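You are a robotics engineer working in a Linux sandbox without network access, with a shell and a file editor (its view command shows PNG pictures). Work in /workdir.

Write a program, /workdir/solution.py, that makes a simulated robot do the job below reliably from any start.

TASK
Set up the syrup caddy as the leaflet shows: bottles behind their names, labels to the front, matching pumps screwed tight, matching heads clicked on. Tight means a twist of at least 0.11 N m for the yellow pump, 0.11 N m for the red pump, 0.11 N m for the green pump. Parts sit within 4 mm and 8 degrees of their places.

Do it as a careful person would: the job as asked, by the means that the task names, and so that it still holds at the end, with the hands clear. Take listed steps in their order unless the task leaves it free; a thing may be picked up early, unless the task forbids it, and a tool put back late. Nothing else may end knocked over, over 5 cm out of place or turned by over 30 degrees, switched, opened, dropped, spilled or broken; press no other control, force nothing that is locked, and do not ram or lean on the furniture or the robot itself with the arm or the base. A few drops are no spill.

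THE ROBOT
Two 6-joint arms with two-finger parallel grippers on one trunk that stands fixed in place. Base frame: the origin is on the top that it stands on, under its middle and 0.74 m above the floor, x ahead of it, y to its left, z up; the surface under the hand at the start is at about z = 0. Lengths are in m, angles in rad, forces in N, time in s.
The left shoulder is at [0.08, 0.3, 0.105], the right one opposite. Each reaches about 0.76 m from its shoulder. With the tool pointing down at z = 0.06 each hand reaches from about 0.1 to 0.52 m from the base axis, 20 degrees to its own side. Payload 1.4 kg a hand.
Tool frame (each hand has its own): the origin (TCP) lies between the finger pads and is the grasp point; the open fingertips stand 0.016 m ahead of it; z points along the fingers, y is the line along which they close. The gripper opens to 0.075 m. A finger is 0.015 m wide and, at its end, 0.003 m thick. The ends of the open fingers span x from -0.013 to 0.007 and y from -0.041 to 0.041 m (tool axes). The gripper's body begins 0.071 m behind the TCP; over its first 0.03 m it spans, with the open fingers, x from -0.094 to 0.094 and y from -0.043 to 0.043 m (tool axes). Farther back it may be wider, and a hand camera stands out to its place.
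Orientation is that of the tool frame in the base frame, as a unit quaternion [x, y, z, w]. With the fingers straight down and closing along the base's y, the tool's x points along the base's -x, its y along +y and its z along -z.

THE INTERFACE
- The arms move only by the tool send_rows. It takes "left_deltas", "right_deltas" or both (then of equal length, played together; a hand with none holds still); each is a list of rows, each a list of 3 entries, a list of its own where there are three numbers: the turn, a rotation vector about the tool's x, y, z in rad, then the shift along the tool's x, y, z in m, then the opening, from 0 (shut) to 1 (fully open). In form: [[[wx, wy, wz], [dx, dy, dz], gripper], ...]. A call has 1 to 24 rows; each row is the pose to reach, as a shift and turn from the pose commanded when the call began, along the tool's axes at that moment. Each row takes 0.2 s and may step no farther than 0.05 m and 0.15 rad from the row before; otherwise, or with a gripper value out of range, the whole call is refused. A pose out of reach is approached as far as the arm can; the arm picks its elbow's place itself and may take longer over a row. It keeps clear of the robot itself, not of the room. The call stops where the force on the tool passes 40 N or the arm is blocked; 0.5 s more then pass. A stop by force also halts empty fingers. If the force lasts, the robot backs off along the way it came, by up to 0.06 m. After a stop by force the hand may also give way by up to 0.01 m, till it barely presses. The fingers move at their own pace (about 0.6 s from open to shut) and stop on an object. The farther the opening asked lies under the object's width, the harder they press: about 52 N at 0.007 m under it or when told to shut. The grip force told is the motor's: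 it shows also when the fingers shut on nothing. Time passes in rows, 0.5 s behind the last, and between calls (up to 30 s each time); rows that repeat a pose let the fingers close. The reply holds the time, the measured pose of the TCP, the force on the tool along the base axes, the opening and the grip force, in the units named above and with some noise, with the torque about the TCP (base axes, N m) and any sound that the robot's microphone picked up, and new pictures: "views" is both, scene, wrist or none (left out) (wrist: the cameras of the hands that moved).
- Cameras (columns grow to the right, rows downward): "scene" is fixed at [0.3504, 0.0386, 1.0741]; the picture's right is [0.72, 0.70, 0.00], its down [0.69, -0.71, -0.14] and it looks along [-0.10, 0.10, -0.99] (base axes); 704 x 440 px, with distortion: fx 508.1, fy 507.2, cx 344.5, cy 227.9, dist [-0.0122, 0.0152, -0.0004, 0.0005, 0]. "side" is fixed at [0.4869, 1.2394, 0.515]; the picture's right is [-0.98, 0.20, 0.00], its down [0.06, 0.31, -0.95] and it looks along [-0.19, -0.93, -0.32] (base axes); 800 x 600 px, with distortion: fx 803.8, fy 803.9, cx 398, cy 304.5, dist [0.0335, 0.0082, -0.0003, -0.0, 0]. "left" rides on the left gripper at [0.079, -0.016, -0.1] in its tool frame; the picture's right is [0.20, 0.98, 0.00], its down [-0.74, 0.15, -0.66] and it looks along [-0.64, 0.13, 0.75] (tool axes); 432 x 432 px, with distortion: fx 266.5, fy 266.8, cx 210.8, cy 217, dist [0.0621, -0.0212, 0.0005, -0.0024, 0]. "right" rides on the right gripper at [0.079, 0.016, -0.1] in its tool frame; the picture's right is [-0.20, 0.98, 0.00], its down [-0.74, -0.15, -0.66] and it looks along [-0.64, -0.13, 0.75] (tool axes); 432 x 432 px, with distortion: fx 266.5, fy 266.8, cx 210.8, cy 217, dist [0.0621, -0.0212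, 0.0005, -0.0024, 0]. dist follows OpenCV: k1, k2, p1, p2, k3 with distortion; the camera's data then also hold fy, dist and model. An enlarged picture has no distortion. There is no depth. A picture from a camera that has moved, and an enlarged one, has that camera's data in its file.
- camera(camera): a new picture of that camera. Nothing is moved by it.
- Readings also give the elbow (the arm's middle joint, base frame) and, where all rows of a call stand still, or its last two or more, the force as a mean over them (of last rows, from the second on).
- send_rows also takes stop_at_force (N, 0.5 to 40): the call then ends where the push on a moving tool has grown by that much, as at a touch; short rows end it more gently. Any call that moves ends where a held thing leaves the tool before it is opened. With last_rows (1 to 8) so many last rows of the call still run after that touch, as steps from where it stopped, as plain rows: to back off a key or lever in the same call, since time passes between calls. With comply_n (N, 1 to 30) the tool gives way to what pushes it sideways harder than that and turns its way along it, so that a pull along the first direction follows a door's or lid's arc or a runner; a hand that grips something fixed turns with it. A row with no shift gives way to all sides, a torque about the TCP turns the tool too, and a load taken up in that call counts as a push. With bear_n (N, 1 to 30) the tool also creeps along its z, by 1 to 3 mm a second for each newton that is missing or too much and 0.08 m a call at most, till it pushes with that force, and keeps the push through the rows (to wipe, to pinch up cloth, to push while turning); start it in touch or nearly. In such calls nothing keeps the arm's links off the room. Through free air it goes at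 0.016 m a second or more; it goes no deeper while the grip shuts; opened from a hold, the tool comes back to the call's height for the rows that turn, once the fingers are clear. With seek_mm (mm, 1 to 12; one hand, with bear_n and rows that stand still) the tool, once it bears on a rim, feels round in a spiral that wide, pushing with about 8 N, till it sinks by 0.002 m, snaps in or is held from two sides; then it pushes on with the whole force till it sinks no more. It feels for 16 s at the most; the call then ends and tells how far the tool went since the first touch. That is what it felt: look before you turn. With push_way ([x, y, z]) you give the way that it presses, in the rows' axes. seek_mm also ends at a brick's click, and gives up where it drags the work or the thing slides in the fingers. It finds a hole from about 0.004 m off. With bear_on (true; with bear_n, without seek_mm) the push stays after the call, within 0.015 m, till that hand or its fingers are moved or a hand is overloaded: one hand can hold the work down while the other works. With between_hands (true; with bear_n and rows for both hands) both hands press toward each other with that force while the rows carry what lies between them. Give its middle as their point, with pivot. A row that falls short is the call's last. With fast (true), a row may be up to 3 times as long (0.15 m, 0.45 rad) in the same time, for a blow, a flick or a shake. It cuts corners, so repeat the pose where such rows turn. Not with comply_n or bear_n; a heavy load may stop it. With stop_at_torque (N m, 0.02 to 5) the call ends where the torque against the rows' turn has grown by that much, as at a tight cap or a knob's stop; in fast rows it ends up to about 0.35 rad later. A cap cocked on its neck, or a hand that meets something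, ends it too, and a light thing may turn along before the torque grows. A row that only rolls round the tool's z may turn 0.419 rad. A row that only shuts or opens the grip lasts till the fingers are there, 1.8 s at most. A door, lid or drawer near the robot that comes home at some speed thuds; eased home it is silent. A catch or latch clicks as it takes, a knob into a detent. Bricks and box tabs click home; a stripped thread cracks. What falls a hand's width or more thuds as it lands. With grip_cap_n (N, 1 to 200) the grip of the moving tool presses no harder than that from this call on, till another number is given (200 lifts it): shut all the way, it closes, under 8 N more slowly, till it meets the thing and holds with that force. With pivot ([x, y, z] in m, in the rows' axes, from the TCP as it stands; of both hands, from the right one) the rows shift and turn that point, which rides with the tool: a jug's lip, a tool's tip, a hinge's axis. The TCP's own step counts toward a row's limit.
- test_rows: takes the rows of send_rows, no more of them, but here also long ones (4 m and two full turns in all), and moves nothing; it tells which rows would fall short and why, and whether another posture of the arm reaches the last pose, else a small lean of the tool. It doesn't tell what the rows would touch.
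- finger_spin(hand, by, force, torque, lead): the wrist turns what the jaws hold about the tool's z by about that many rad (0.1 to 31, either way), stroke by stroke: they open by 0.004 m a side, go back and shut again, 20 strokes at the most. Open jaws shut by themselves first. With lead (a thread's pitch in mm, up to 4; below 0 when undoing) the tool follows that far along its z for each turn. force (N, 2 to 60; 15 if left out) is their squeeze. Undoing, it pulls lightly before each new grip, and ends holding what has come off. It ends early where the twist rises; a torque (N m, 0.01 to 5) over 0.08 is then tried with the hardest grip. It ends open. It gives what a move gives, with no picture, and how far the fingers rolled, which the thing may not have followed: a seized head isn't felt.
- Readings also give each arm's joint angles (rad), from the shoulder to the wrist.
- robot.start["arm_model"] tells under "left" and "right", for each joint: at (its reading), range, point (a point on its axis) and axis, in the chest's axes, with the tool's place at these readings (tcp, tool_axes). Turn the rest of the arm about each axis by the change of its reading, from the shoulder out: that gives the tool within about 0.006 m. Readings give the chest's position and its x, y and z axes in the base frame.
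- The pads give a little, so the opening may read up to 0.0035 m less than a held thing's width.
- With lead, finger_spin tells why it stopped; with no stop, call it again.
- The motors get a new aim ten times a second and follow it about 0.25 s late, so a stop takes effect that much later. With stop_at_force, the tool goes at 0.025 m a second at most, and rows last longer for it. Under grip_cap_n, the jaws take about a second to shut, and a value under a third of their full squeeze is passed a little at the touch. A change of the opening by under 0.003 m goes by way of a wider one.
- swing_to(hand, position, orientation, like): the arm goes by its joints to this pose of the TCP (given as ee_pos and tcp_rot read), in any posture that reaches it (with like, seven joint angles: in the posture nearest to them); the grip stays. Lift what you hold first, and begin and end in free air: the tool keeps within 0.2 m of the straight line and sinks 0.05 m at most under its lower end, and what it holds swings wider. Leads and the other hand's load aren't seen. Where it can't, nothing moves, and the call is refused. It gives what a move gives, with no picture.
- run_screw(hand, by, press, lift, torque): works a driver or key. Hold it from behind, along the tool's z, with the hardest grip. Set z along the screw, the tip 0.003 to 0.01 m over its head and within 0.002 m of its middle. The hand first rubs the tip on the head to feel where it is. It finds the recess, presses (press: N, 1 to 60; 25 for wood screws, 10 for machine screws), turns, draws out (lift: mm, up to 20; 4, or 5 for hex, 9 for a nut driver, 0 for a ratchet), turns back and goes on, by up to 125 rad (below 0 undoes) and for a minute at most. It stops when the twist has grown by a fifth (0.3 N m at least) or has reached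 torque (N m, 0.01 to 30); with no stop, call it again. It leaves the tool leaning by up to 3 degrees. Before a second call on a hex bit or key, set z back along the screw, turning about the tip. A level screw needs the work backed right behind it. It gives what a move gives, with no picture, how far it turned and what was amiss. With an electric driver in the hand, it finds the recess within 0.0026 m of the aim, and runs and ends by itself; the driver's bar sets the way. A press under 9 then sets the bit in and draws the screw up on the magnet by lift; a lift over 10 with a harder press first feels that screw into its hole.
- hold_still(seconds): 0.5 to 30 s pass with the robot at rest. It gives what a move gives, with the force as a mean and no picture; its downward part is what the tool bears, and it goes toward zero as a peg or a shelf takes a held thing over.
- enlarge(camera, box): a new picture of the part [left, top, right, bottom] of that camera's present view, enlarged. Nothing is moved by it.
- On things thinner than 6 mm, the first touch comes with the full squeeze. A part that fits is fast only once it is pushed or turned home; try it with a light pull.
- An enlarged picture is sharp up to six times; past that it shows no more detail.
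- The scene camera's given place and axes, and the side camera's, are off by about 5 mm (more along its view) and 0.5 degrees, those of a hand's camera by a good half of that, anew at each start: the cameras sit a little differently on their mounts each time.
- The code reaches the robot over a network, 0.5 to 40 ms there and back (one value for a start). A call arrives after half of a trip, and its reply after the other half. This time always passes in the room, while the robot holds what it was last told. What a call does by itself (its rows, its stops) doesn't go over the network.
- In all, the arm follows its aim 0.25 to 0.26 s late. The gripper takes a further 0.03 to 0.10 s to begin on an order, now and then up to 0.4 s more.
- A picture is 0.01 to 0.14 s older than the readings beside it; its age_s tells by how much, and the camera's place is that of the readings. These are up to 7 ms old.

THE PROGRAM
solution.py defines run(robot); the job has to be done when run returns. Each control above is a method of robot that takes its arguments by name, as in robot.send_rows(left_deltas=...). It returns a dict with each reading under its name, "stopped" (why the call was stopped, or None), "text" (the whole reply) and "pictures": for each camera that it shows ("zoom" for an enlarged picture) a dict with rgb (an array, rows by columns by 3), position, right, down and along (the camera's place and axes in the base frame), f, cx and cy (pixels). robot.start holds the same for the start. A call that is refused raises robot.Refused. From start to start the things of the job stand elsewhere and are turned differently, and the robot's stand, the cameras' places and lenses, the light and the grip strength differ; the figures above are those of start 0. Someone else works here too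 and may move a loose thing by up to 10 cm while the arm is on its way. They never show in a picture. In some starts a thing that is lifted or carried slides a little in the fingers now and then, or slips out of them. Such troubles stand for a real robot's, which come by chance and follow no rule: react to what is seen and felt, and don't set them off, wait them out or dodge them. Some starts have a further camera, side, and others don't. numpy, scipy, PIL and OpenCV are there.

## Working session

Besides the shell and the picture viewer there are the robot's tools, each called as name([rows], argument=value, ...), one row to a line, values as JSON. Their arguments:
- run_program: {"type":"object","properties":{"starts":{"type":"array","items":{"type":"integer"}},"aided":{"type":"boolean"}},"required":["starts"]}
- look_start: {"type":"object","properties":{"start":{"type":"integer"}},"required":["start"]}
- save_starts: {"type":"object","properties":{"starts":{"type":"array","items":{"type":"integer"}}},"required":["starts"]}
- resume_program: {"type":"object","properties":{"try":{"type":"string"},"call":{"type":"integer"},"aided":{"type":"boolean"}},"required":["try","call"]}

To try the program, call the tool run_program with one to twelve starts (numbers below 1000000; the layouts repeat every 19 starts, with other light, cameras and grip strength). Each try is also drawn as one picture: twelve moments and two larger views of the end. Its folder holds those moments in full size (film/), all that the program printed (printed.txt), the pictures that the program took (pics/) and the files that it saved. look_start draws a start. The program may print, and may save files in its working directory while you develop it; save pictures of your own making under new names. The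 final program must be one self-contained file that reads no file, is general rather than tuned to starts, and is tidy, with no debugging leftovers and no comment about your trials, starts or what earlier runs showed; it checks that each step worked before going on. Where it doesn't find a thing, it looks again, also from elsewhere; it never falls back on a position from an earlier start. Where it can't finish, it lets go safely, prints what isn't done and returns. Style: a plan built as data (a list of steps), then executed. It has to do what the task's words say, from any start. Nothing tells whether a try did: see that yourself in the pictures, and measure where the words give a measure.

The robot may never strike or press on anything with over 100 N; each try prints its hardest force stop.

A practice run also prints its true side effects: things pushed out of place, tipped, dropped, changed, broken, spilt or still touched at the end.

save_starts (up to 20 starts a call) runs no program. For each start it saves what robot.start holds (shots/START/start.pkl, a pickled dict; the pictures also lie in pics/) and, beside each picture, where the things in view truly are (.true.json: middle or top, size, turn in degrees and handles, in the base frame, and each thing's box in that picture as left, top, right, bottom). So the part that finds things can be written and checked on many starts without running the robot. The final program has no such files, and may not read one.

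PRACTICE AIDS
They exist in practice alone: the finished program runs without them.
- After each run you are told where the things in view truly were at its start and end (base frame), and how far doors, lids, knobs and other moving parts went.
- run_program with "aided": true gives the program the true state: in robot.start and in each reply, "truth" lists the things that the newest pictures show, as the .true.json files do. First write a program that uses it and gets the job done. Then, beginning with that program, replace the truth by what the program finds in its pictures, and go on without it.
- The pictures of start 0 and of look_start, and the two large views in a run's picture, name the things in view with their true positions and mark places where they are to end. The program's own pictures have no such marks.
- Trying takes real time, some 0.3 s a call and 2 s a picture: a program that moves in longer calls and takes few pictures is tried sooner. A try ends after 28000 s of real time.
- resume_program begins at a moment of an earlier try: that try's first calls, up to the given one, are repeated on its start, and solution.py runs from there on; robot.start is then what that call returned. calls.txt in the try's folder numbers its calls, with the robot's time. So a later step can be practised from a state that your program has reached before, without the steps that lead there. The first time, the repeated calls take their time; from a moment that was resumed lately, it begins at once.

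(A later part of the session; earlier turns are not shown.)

```bash
cd /workdir/dev; wc -l src/*.py; cat src/70_grasps.py
```

```text
    11 src/00_head.py
    96 src/10_geom.py
    79 src/15_belief.py
   214 src/20_shapes.py
   309 src/30_vision.py
    55 src/35_reading.py
   251 src/40_arm.py
   163 src/50_paths.py
   280 src/60_world.py
   140 src/65_survey.py
   127 src/70_grasps.py
   453 src/80_job.py
    51 src/90_plan.py
  2229 total


# ---------------------------------------------------------------- choosing how to take and to set down

def grasp_set(yaws, tilts, height, depth, aside=0.0):
    """Tool poses in a thing's frame that hold it at that height, so far beyond the TCP, and what each costs.

    With aside, the hand stands off the thing's middle, and the closing fingers slide the thing there.
    """
    yaws, tilts = (np.ravel(grid) * DEG for grid in np.meshgrid(yaws, tilts))
    return tool_pose(height * UP, yaws, tilts) @ shift(0, aside, -depth), 0.6 * abs(tilts) + 0.8 * abs(wrap(yaws, np.pi / 2))


class Handling:
    """How a kind of thing is held: its grasps, further sets to get it out of a corner, and the heights that go with them."""

    def __init__(self, usual, cramped, width, opening, squeeze, hover, lift, drop):
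        (self.grasps, self.costs), self.sets = usual, [usual, *cramped]
        self.width, self.opening, self.squeeze = width, opening, squeeze
        self.hover, self.lift, self.drop = hover, lift, drop

    def opening_for(self, grasp):
        return self.opening + 1.3 * abs(inv(grasp)[1, 3])


HANDLING = {
    'bottle': Handling(grasp_set(range(0, 360, 90), range(-20, 41, 10), 0.078, 0.0),
                       [grasp_set(range(0, 360, 90), range(-35, 61, 5), 0.078, 0.006)],
                       width=0.05, opening=0.068, squeeze=FULL_SQUEEZE, hover=0.075, lift=0.015, drop=0.04),
    'pump': Handling(grasp_set([0], range(10, 51, 5), 0.0135, 0.008), [grasp_set([0], [0, 55], 0.0135, 0.008)],
                     width=0.0346, opening=0.052, squeeze=20, hover=0.04, lift=0.104, drop=0.112),
    'head': Handling(grasp_set([55, 66, 78, 90, 102, 114, 125, -108, -90, -72], [-35, -25, -15, -7, 0, 8, 14, 20, 30, 40], 0.0125, 0.008),
                     [grasp_set(np.r_[42:139:6, -132:-47:6], range(-38, 49, 3), 0.0125, 0.0135, aside)
                      for aside in (0, -0.007, 0.007, -0.014, 0.014)],
                     width=0.024, opening=0.044, squeeze=12, hover=0.04, lift=0.015, drop=0.018),
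}
STRETCHED = 0.6
LEEWAY = 0.02
COLLAR_GRASPS = grasp_set([0], [0, 8, 16, 24], 0.0118, 0.008)[0]


def spun(at, step=15):
    """A round thing's pose in all its turns."""
    return at @ pose(rot(2, np.arange(0, 360, step) * DEG))


def rate(world, arm, thing, grasps, poses, height):
    """The cost of each grasp with the thing at each pose and up to that height over it; infinite if it can't be."""
    room = world.room(arm, HANDLING[thing.kind].opening_for(grasps[0]), without=[thing], leeway=LEEWAY)
    tools = (poses[None] @ grasps[:, None]).reshape(-1, 4, 4)
    lifts = np.r_[0, np.linspace(0.006, height, int(height / 0.04) + 2)]
    q = arm.joints(raised(tools[:, None], lifts))
    spare = slack(q).min(1)
    gaps, able = np.full(len(tools), FAR), (spare > 0.035) & (q[:, :, 2].min(1) > STRETCHED)
    for k, lift in enumerate(lifts):
        gaps[able] = np.minimum(gaps[able], room.clearance(q[able, k]) + 0.006 * (lift == 0))
        able &= gaps > 0.0055
    above = arm.joints(raised(tools[able], HANDLING[thing.kind].hover))
    able[able] = (slack(above) <= 0) | (room.clearance(above) > 0.0055)
    costs = 2 * (1 - np.minimum(gaps / 0.016, 1)) ** 2 + (1 - np.clip(spare / 0.2, 0, 1)) ** 2 \
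        + 0.1 * abs(q[:, 0, 5]) + 0.5 * abs(q[:, 0, 4]) + 40 * np.maximum(0.025 - arm.guard_gap(q[:, 0]), 0)
    return np.where(able, costs, np.inf).reshape(len(grasps), len(poses))


Move = namedtuple('Move', 'arm grasp opening source target lift drop cost')


def approach(arm, tool, height):
    """Postures from the tool's pose straight up to that height."""
    return arm.eased(raised(tool, np.linspace(0, height, int(height / 0.004) + 2)))


def workable(world, thing, move):
    """Whether the hand gets down to the thing, and the thing from there to its target."""
    arm, handling, hold = move.arm, HANDLING[thing.kind], inv(move.grasp)
    for at, opening in ((move.source, move.opening), (move.target, handling.opening)):
        way = approach(arm, at @ move.grasp, handling.hover)
        if world.room(arm, opening, without=[thing], leeway=LEEWAY).clearance(way[2:]).min() < 0.004 or not arm.allows(at @ move.grasp):
            return False
    room = world.room(arm, handling.width, without=[thing], load=thing, hold=hold)
    ends = raised(move.source, move.lift), raised(move.target, move.drop)
    return load_path(room, thing, hold, *ends, MARGIN / 2, 120) is not None


def direct_move(world, thing, sources, targets, lift, drop):
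    """The best move from one of the sources to one of the targets, or None."""
    handling, moves = HANDLING[thing.kind], []
    for arm in world.arms:
        setting = rate(world, arm, thing, handling.grasps, targets, drop)
        taking = rate(world, arm, thing, handling.grasps, sources, lift)
        far = 4 * norm(targets[0, :2, 3] - arm.home[:2, 3])
        for grasp, cost, take, put in zip(handling.grasps, handling.costs, taking, setting):
            moves.append(Move(arm, grasp, handling.opening, sources[take.argmin()], targets[put.argmin()], lift, drop,
                              take.min() + put.min() + cost + far))
    return first_workable(world, thing, moves)


def first_workable(world, thing, moves):
    moves = sorted((move for move in moves if np.isfinite(move.cost)), key=lambda move: move.cost + 0.1 * world.random.random())
    return next((move for move in moves[:6] if workable(world, thing, move)), None)


def detour(world, thing, sources, targets, lift, drop, later=None):
    """The best move to a free spot from which the target can be reached, now or in a later world; or None."""
    handling, later = HANDLING[thing.kind], later or world
    spots = world.free_spots(thing, later)
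    poses = (pose(p=spots)[:, None] @ spun(np.eye(4), 30)).reshape(-1, 4, 4)
    onward, moves = np.full(len(poses), np.inf), []
    for arm in world.arms:
        ending = rate(later, arm, thing, handling.grasps, targets, drop).min(1) + handling.costs
        ending += 4 * norm(targets[0, :2, 3] - arm.home[:2, 3])
        for k in [k for k in np.argsort(ending)[:4] if np.isfinite(ending[k])]:
            onward = np.minimum(onward, ending[k] + rate(later, arm, thing, handling.grasps[[k]], poses, handling.lift)[0])
    onward += 1.5 * norm(poses[:, :2, 3] - sources[0, :2, 3], axis=1)
    best = np.argsort(onward)[:min(160, np.isfinite(onward).sum())]
    for arm in world.arms if len(best) else []:
        takes = []
        for rank, (grasps, costs) in enumerate(handling.sets):
            taking = rate(world, arm, thing, grasps, sources, lift)
            takes += zip(taking.min(1) + 0.5 * costs + 0.7 * min(rank, 2), grasps, sources[taking.argmin(1)])
        takes = sorted((take for take in takes if np.isfinite(take[0])), key=lambda take: take[0] + 0.2 * world.random.random())
        for cost, grasp, source in islice((take for take in takes[:60] if arm.allows(take[2] @ take[1])), 10):
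            centred = grasp @ shift(0, inv(grasp)[1, 3], 0)
            costs = cost + rate(world, arm, thing, centred[None], poses[best], handling.lift)[0] + onward[best]
            moves.append(Move(arm, centred, handling.opening_for(grasp), source @ grasp @ inv(centred), poses[best[costs.argmin()]],
                              lift, handling.lift, costs.min()))
    return first_workable(world, thing, moves)
```

```bash
cd /workdir/dev; cat src/80_job.py src/90_plan.py
```

```text
# ---------------------------------------------------------------- taking, carrying and setting down

def corners(thing):
    return place(thing.at, np.vstack([solid.points for solid in thing.solids()]))


def seat(world, thing):
    """What the thing belongs on, and its pose there."""
    caddy = world.need('caddy')
    if thing.kind == 'bottle':
        return caddy, shift(world.slots[thing.colour], 0, SLOT_FLOOR)
    if thing.kind == 'pump':
        return world.need(f'{thing.colour} bottle'), shift(0, 0, PUMP_LOOSE)
    pump = world.need(f'{thing.colour} pump')
    return pump, upright(HEAD_SEAT * UP, yaw_of(caddy.at) - yaw_of(pump.at))


def seat_pose(world, thing):
    base, local = seat(world, thing)
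    return level(base.at @ local)


def errand(world, thing):
    """The poses in which the thing may be taken and set on its seat, and the heights that free it from both."""
    handling = HANDLING[thing.kind]
    sources, targets = (spun(at) if thing.kind == 'pump' else at[None] for at in (level(thing.at), seat_pose(world, thing)))
    return sources, targets, handling.lift if thing.at[2, 3] < 0.004 or thing.kind == 'pump' else handling.drop, handling.drop


def holds(arm, thing):
    return -0.0045 < arm.gap - HANDLING[thing.kind].width < 0.002


def see(world, arm, things, focus=None):
    """Look at these things with the hand's camera; they have to be near where they were thought to be."""
    for _ in range(2):
        seen = world.look(arm, things, np.vstack([corners(thing) for thing in things]) if focus is None else focus)
        missed = [thing for thing in things if thing not in seen]
        if not missed:
            return
        for thing in missed:
            world.belief.loosen(thing, 4 * drift(thing))
    for thing in missed:
        if thing.colour and thing.parent is None:
            world.lose(thing)
    raise Trouble(f'the {missed[0].name} is not where it was thought to be')


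def take(world, thing, move):
    """Grasp the thing and lift it clear of what it stood on."""
    arm, handling = move.arm, HANDLING[thing.kind]
    world.make_ready(arm)
    grasp = inv(thing.at) @ move.source @ move.grasp
    world.travel(arm, approach(arm, thing.at @ grasp, handling.hover)[-1], move.opening)
    see(world, arm, [thing])
    way_down = approach(arm, thing.at @ grasp, handling.hover)[::-1]
    if world.room(arm, move.opening, without=[thing], leeway=LEEWAY).clearance(way_down[:-2]).min() < 0.001:
        raise Trouble(f'the hand does not get down to the {thing.name}')
    arm.follow(way_down[:-2], 0.02)
    see(world, arm, [thing])
    arm.settle(thing.at @ grasp, 0.0012)
    between_pads = twist(np.eye(4), inv(arm.at) @ thing.at @ grasp) * [1, 0, 1, 0, 1, 0]
    arm.grip(handling.width - 0.009, handling.squeeze)
    if not holds(arm, thing):
        raise Trouble(f'the fingers missed the {thing.name}')
    thing.origin = level(thing.at @ grasp @ inv(move.grasp)), move.lift
    world.belief.put(thing, arm, nudge(np.eye(4), between_pads) @ inv(move.grasp), spread(0.6, 0.6, 0.6, 0.6))
    arm.follow(arm.joints(raised(arm.at, np.linspace(0, move.lift, 12))), 0.015)
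    see(world, arm, [thing])


def carry(world, arm, thing, goal):
    """Take the held thing to a pose in free air."""
    room = world.room(arm, arm.gap, load=thing, hold=thing.local)
    for margin in (MARGIN, MARGIN / 2, MARGIN / 4):
        path = load_path(room, thing, thing.local, thing.at, goal, margin)
        if path is not None:
            return arm.follow(path, 0.025)
    raise Trouble(f'there is no clear way for the {thing.name}')


def lower(arm, thing, goal, force=0.0):
    """Move the held thing straight to a pose; tells how far it stayed above it."""
    path = arm.joints(between(thing.at, goal, 0.004) @ inv(thing.local))
    if slack(path).min() < 0:
        raise Trouble(f'the arm does not reach with the {thing.name}')
    arm.follow(np.vstack([path, arm.straining(path[-1], force)]), 0.008, free=False)
    return thing.at[2, 3] - goal[2, 3]


def feel_way(arm, thing, goal, radius, wag):
    """Let the held thing, resting on a rim, circle and wag about its goal so that it finds the way down."""
    turns = np.linspace(0, 6 * np.pi, 60)
    width = np.minimum(turns / turns[-1] * 1.5, (turns[-1] - turns) / 1.5).clip(0, 1)
    circles = np.c_[radius * np.cos(turns), radius * np.sin(turns), np.zeros((60, 3)), wag * np.sin(1.7 * turns)]
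    arm.follow(arm.joints(nudge(goal, circles * width[:, None]) @ inv(thing.local)), 0.6 * radius, free=False)
    say('   feel', thing.name, round(1000 * (thing.at[2, 3] - goal[2, 3]), 1))
    return thing.at[2, 3] - goal[2, 3]


def let_go(world, arm, thing, base, local, covariance):
    handling = HANDLING[thing.kind]
    arm.grip(handling.opening)
    world.belief.put(thing, base, local, covariance)
    world.belief.loosen(world.things['caddy'], spread(0.7, 0, 0, 0.3))
    arm.follow(approach(arm, arm.at, handling.hover), 0.02)


def set_down(world, arm, thing, spot, drop):
    """Leave the held thing on a free place."""
    carry(world, arm, thing, raised(spot, drop))
    world.look(arm, [thing], corners(thing))
    arm.settle(raised(spot, drop), 0.0012, thing)
    lower(arm, thing, raised(spot, -0.0015))
    let_go(world, arm, thing, None, spot, drift(thing.moved(spot)))


def shift_aside(world, thing, move):
    take(world, thing, move)
    set_down(world, move.arm, thing, move.target, move.drop)
    see(world, move.arm, [thing])


def choose(world, find_move):
    """A move from that function, found with the arms out of each other's way and with its arm's errors known."""
    move = find_move()
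    if not move and not all(arm.parked for arm in world.arms):
        for arm in world.arms:
            world.park(arm)
        move = find_move()
    while move and move.arm not in world.trained:
        world.make_ready(move.arm)
        move = choose(world, find_move)
    return move


def bring(world, thing):
    """Get the thing into a hand and over its seat, setting it down on the way if the grasp has to change."""
    for _ in range(3):
        move = choose(world, lambda: direct_move(world, thing, *errand(world, thing)))
        if move:
            take(world, thing, move)
            carry(world, move.arm, thing, raised(move.target, move.drop))
            return move.arm
        move = choose(world, lambda: detour(world, thing, *errand(world, thing)))
        if not move:
            break
        shift_aside(world, thing, move)
    raise Trouble(f'no hand can take the {thing.name} to its place')


def line_up(world, arm, thing, height, within, focus=None):
    """Bring the held thing exactly over its seat, watching both; gives a function for the poses over that seat."""
    def over(gap):
        at = raised(seat_pose(world, thing), gap)
        return upright(at[:3, 3], yaw_of(thing.at)) if thing.kind == 'pump' else at

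    for _ in range(4):
        in_sight = arm.lens.inside(arm.lens.pixels(arm.camera.at, over(0.0)[:3, 3]), 12)
        see(world, arm, [thing, seat(world, thing)[0]] if in_sight else [thing], focus)
        miss = twist(thing.at, over(height))
        if slack(arm.joints(over(height) @ inv(thing.local))) < 0:
            raise Trouble(f'the arm does not reach with the {thing.name}')
        arm.settle(over(height), within, thing)
        if norm(miss[:3]) < 0.0025 and norm(miss[3:]) < 1.5 * DEG:
            break
    return over


def inspect(world, thing, points, normals):
    """Look at these points on a thing's sides with the hand that gets the best view of them."""
    for arm in sorted(world.arms, key=lambda arm: arm is not world.nearest_arm(thing)):
        for far in (0.26, 0.36):
            posture = world.viewpoint(arm, points, normals, far=far)
            if posture is not None:
                world.make_ready(arm)
                world.travel(arm, posture, FULL_OPENING)
                return see(world, arm, [thing])
    raise Trouble(f'no hand gets a view of the {thing.name}')


def free_hand(world, arm):
    """Put back what the hand holds, or leave it on what lies below, and raise the hand."""
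    thing = world.load_of(arm)
    if thing and holds(arm, thing):
        spot, lift = thing.origin
        try:
            room = world.room(arm, arm.gap, load=thing, hold=thing.local)
            way_up = arm.joints(raised(arm.at, np.linspace(0, HANDLING[thing.kind].drop, 30)))
            way_up = way_up[:(slack(np.vstack([way_up, HIGHEST])) > 0).argmin()]
            if len(way_up):
                arm.follow(way_up[:np.minimum(room.clearance(way_up), 0.006).argmax() + 1], 0.01)
            return set_down(world, arm, thing, spot, lift)
        except Trouble:
            if thing.parent is arm:
                try:
                    arm.follow(approach(arm, arm.at, min(-corners(thing)[:, 2].min(), 0) - 0.002), 0.005, False, stop_at_force=5)
                except Trouble:
                    pass
    if thing and thing.parent is arm:
        world.lose(thing)
    if thing or arm.asked < arm.gap - 0.002:
        arm.grip(min(arm.gap + 0.018, FULL_OPENING))
    if arm.at[2, 3] < 0.2:
        arm.follow(approach(arm, arm.at, 0.05), 0.02)


# ---------------------------------------------------------------- the steps of the job

THREAD_PITCH = 0.003
RUNNING_TWIST = 0.13
SEAL_TWIST = 0.12
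FINAL_TWIST = 0.24
WRIST_FRICTION = 0.06
NOTCH, FINE_NOTCH = 7.5 * DEG, 2 * DEG


def raise_hands(world, _):
    """Draw both hands up from among the things, sidestepping where the leaflet stands over them."""
    search(world, world.scene, world.view('scene'), 'leaflet', world.robot_parts())
    along = np.linspace(0, 1, 25)[:, None]
    steps = [np.zeros(3)] + [rot(2, way) @ [length, 0, 0] for length in (0.04, 0.08, 0.12) for way in np.arange(12) * np.pi / 6]
    steps = [step for step in steps if all(step @ level(leaflet.at)[:3, 1] < 0.025 for leaflet in world.things.values())]
    for arm in world.arms:
        room = Room(arm, list(world.things.values()) + world.robot_parts(arm), arm.gap)
        ways = [arm.eased(pose(p=along * step + along ** late * 0.08 * UP) @ arm.at) for step in steps for late in (1, 4)]
        gaps = np.minimum([room.clearance(way) for way in ways], 0.03)
        merits = gaps.mean(1) + 3 * np.minimum(gaps - gaps[:, :1], 0).min(1) - 0.00006 * np.arange(len(ways))
        arm.follow(ways[merits.argmax()], 0.02)


def find_everything(world, _):
    survey(world)
    for name in NAMES:
        world.need(name)


def read_names(world, name):
    """Learn from the caddy's plates which side is its front, and which bottle belongs where."""
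    caddy = world.need(name)
    world.plates[:] = -1
    world.make_ready(world.nearest_arm(caddy))
    for _ in range(5):
        for side, hues in enumerate(world.plates):
            orders = [order for order in permutations(range(3)) if ((hues == order) | (hues < 0)).all()]
            if len(orders) == 1:
                world.turn_frame(caddy, side * np.pi)
                world.slots = {COLOURS[hue]: (k - 1) * SLOT_PITCH for k, hue in enumerate(orders[0])}
                return
        sides = [side for side in range(2) if (world.plates[side] == len(COLOURS)).sum() < 2] or [0, 1]
        frames = caddy.at @ pose(rot(2, np.array(sides) * np.pi))
        points = place(frames, np.array([[x, -0.042, 0.021] for x in (-SLOT_PITCH, 0, SLOT_PITCH)]))
        inspect(world, caddy, points.reshape(-1, 3), np.repeat(-frames[:, :3, 1], 3, 0))
    raise Trouble('the names on the caddy could not be read')


def find_label(world, bottle, by_sight):
    """Turn the bottle's frame so that its front is the label: the face that shows it, or the last one left."""
    for _ in range(6):
        scores = world.faces[bottle.name]
        left = np.flatnonzero(~(scores < BLANK))
        if (scores > LABELLED).any() or len(left) == 1 and not by_sight:
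            face = left[np.nan_to_num(scores[left]).argmax()]
            world.faces[bottle.name] = np.roll(scores, -face)
            return world.turn_frame(bottle, face * np.pi / 2)
        if not len(left):
            scores[:], left = np.nan, np.arange(4)
        frames = bottle.at @ pose(rot(2, left * np.pi / 2))
        points = place(frames, np.array([[x, -0.027, z] for x in (-0.012, 0.012) for z in (0.034, 0.072)]))
        inspect(world, bottle, points.reshape(-1, 3), np.repeat(-frames[:, :3, 1], 4, 0))
    raise Trouble(f'the label of the {bottle.name} could not be found')


def filled(world):
    """The world as it will be with the bottles and pumps in the caddy."""
    later = copy.copy(world)
    later.things = {thing.name: thing.moved(thing.at) for thing in world.things.values()}
    for thing in [later.need(f'{colour} {kind}') for kind in ('bottle', 'pump') for colour in COLOURS]:
        thing.local = seat_pose(later, thing)
    return later


def free_head(world, name):
    """Move a head to open ground if the filled caddy would keep the hands from it."""
    head, later = world.need(name), filled(world)
    if not direct_move(later, later.things[name], *errand(later, head)):
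        move = choose(world, lambda: detour(world, head, *errand(filled(world), head), filled(world)))
        if not move:
            raise Trouble(f'no hand can take the {name}')
        shift_aside(world, head, move)


def seated(world, thing, within=0.004):
    base, local = seat(world, thing)
    miss = twist(local, thing.local)
    return thing.parent is base and norm(miss[:3]) < within and norm(miss[3:5]) < 7 * DEG and (abs(miss[5]) < 7 * DEG or thing.kind == 'pump')


def check_seated(world, thing):
    if not seated(world, thing):
        raise Trouble(f'the {thing.name} does not sit right')


def stand_bottle(world, name):
    bottle = world.need(name)
    find_label(world, bottle, False)
    if not seated(world, bottle):
        arm = bring(world, bottle)
        for _ in range(3):
            over = line_up(world, arm, bottle, 0.034, 0.0006, corners(bottle))
            entered = lower(arm, bottle, over(0.018)) < 0.005 or feel_way(arm, bottle, over(0.021), 0.004, 5 * DEG) < 0.0035
            if entered and lower(arm, bottle, over(-0.002)) < 0.007:
                break
            lower(arm, bottle, over(0.038))
        else:
            raise Trouble(f'the {name} does not go into its pocket')
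        let_go(world, arm, bottle, *seat(world, bottle), SEATS['bottle'])
        see(world, arm, [bottle])
    find_label(world, bottle, True)
    check_seated(world, bottle)


def insert_pump(world, name):
    pump = world.need(name)
    if pump.parent is seat(world, pump)[0]:
        return
    arm = bring(world, pump)
    over = line_up(world, arm, pump, 0.106, 0.0012)
    if lower(arm, pump, over(0.04)) > 0.006:
        raise Trouble(f'the {name} does not go into the neck')
    for _ in range(3):
        see(world, arm, [pump])
        arm.settle(over(0.03), 0.0008, pump)
        if lower(arm, pump, over(-0.002)) < 0.006 or feel_way(arm, pump, over(0.001), 0.003, 0) < 0.003:
            break
        lower(arm, pump, over(0.034))
    else:
        raise Trouble(f'the {name} does not come down on the neck')
    let_go(world, arm, pump, *seat(world, pump), SEATS['pump'])
    see(world, arm, [pump])


def stroke_for(world, pump):
    """The arm and the grasp that turn the collar farthest, and the grasp's headings from first to last."""
    strokes = []
    for arm in world.arms:
        x, y, _ = pump.at[:3, 3] - arm.home[:3, 3]
        headings = np.arctan2(y, x) + np.arange(105, -106, -7.5) * DEG
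        costs = rate(world, arm, pump, COLLAR_GRASPS, upright(pump.at[:3, 3] - 0.005 * UP, headings), 0.012)
        for k, able in enumerate(np.isfinite(costs)):
            runs = np.split(np.arange(len(able)), np.flatnonzero(np.diff(able)) + 1)
            strokes += [(len(run) - 4 * k - 20 * np.hypot(x, y), arm, COLLAR_GRASPS[k], headings[run])
                        for run in runs if able[run[0]] and len(run) > 4]
    if not strokes:
        raise Trouble(f'no hand can turn the {pump.name}')
    return max(strokes, key=lambda stroke: stroke[0])[1:]


def screw_pump(world, name):
    """Turn the collar stroke by stroke, until it is down and resists the final twist."""
    pump, handling = world.need(name), HANDLING['pump']
    arm, grasp, headings = stroke_for(world, pump)
    first, span = headings[0], np.ptp(headings)

    def tools(turned):
        return raised(upright(pump.at[:3, 3], first - turned) @ grasp, -turned * THREAD_PITCH / (2 * np.pi))

    def felt():
        return arm.reply[f'{arm.hand}_wrist_torque'][2]

    def resists(start, end, step, torque):
        """Turn clockwise through this part of the stroke; tells whether the collar resisted with that twist."""
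        path = [arm.straining(q, 2.0) for q in arm.joints(tools(np.linspace(start, end, 30)[1:]))]
        try:
            arm.follow(np.array(path), step, False, stop_at_torque=torque)
        except Trouble:
            if 'torque' not in (arm.reply['stopped'] or ''):
                raise
            return True
        return felt() > torque + WRIST_FRICTION

    world.make_ready(arm)
    world.travel(arm, approach(arm, tools(0.0), handling.hover)[-1], handling.opening)
    see(world, arm, [pump])
    arm.follow(approach(arm, tools(0.0), handling.hover)[::-1], 0.02)
    resisted, tight = False, False
    for _ in range(int(7 * np.pi / span) + 3):
        world.belief.loosen(pump, spread(0.3, 1.0, 0.7, 0))
        see(world, arm, [pump])
        arm.settle(tools(0.0), 0.0008)
        last = resisted or pump.local[2, 3] < PUMP_TIGHT + 0.0008
        arm.grip(0.0, FULL_SQUEEZE if last else handling.squeeze)
        if not holds(arm, pump):
            raise Trouble(f'the fingers missed the {name}')
        if last:
            done, notch, resisted = 0.0, FINE_NOTCH, False
            while done + notch < span and not resisted:
                resisted, done = resists(done, done + notch, 0.007, FINAL_TWIST), done + notch
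                notch = NOTCH if felt() < SEAL_TWIST else FINE_NOTCH
        else:
            resisted = resists(0, span, 0.018, RUNNING_TWIST)
        turned = (first - yaw_of(arm.at @ inv(grasp)) + 0.5) % (2 * np.pi) - 0.5
        say('   stroke', last, resisted, round(turned / DEG), round(pump.local[2, 3] * 1000, 1), round(lean_of(-arm.at) / DEG), arm.reply['stopped'] and 'stop', arm.reply[f'{arm.hand}_wrist_torque'][2])
        tight = last and resisted
        arm.grip(handling.opening)
        if not tight:
            arm.follow(arm.joints(tools(np.linspace(turned, 0, 30))), 0.02)
        pump.local[2, 3] = max(pump.local[2, 3] - turned * THREAD_PITCH / (2 * np.pi), PUMP_TIGHT)
        if tight:
            break
    world.belief.loosen(pump, spread(0.3, 1.0, 0.7, 0))
    see(world, arm, [pump])
    arm.follow(approach(arm, arm.at, handling.hover), 0.02)
    if not tight or pump.local[2, 3] > PUMP_TIGHT + 0.002:
        raise Trouble(f'the {name} does not screw down tight')


def click_head(world, name):
    head = world.need(name)
    pump = seat(world, head)[0]
    if head.parent is pump:
        around = place(head.at, np.array([[0.013, 0, 0], [0, 0.013, 0], [-0.013, 0, 0], [0, -0.013, 0]]))
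        inspect(world, head, around, unit(around - head.at[:3, 3]))
        if seated(world, head, 0.0018):
            return
    arm = bring(world, head)
    for force in (14, 18, 22):
        top = corners(pump)[corners(pump)[:, 2] > pump.at[2, 3] - 0.001]
        over = line_up(world, arm, head, 0.014, 0.0004, np.vstack([corners(head), top]))
        lower(arm, head, over(0.007))
        arm.grip(0.0)
        gap = lower(arm, head, over(0.0), force)
        say('   press', round(gap * 1000, 1), arm.heard)
        snapped = 'snap' in arm.heard
        lower(arm, head, over(0.0))
        if snapped:
            break
        lower(arm, head, over(0.016))
    else:
        raise Trouble(f'the {name} does not click on')
    let_go(world, arm, head, *seat(world, head), SEATS['head'])
    see(world, arm, [head])
    check_seated(world, head)


def check_caddy(world, _):
    """Look the finished caddy over from above; what has come loose is taken off the list of things done."""
    survey(world)
    for colour in COLOURS:
        for kind in ('bottle', 'pump', 'head'):
            world.need(f'{colour} {kind}')


# ---------------------------------------------------------------- the plan

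# Steps run in the order of their stages; after names the act and the thing that have to be done first.
Step = namedtuple('Step', 'stage words act name after')
PLAN = [
    Step(0, 'raise the hands', raise_hands, None, None),
    Step(1, 'find everything', find_everything, None, None),
    Step(2, 'read the names on the caddy', read_names, 'caddy', None),
    *[Step(3, f'get the {c} head within reach', free_head, f'{c} head', (read_names, 'caddy')) for c in COLOURS],
    *[Step(4, f'stand the {c} bottle behind its name', stand_bottle, f'{c} bottle', (read_names, 'caddy')) for c in COLOURS],
    *[step for c in COLOURS for step in (
        Step(5, f'put the {c} pump into its bottle', insert_pump, f'{c} pump', (stand_bottle, f'{c} bottle')),
        Step(5, f'screw the {c} pump tight', screw_pump, f'{c} pump', (insert_pump, f'{c} pump')))],
    *[Step(6, f'click the {c} head on', click_head, f'{c} head', (screw_pump, f'{c} pump')) for c in COLOURS],
    Step(7, 'look the caddy over', check_caddy, None, None),
]
TRIES = 5


def recover(world):
    """Empty and park the hands, then see anew where everything is."""
    for act in [lambda arm=arm: free_hand(world, arm) for arm in world.arms] + [lambda: survey(world)]:
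        try:
            act()
        except (Trouble, world.robot.Refused) as trouble:
            print(f'While clearing up: {trouble}.')


def execute(world):
    tries = Counter()
    while True:
        ready = [step for step in PLAN if (step.act, step.name) not in world.done and tries[step] < TRIES
                 and (step.after is None or step.after in world.done)]
        if not ready:
            break
        step = min(ready, key=lambda step: (step.stage, tries[step]))
        tries[step] += 1
        say('STEP', step.words, len(world.robot.L))
        try:
            step.act(world, step.name)
            world.done.add((step.act, step.name))
        except (Trouble, world.robot.Refused) as trouble:
            print(f'Could not {step.words}: {trouble}.', len(world.robot.L))
            say('TROUBLE', trouble)
            recover(world)
    for arm in world.arms:
        world.park(arm)
    left = [step.words for step in PLAN if (step.act, step.name) not in world.done and step.act is not free_head]
    print('Not done: ' + '; '.join(left) + '.' if left else 'The caddy is set up.')
```

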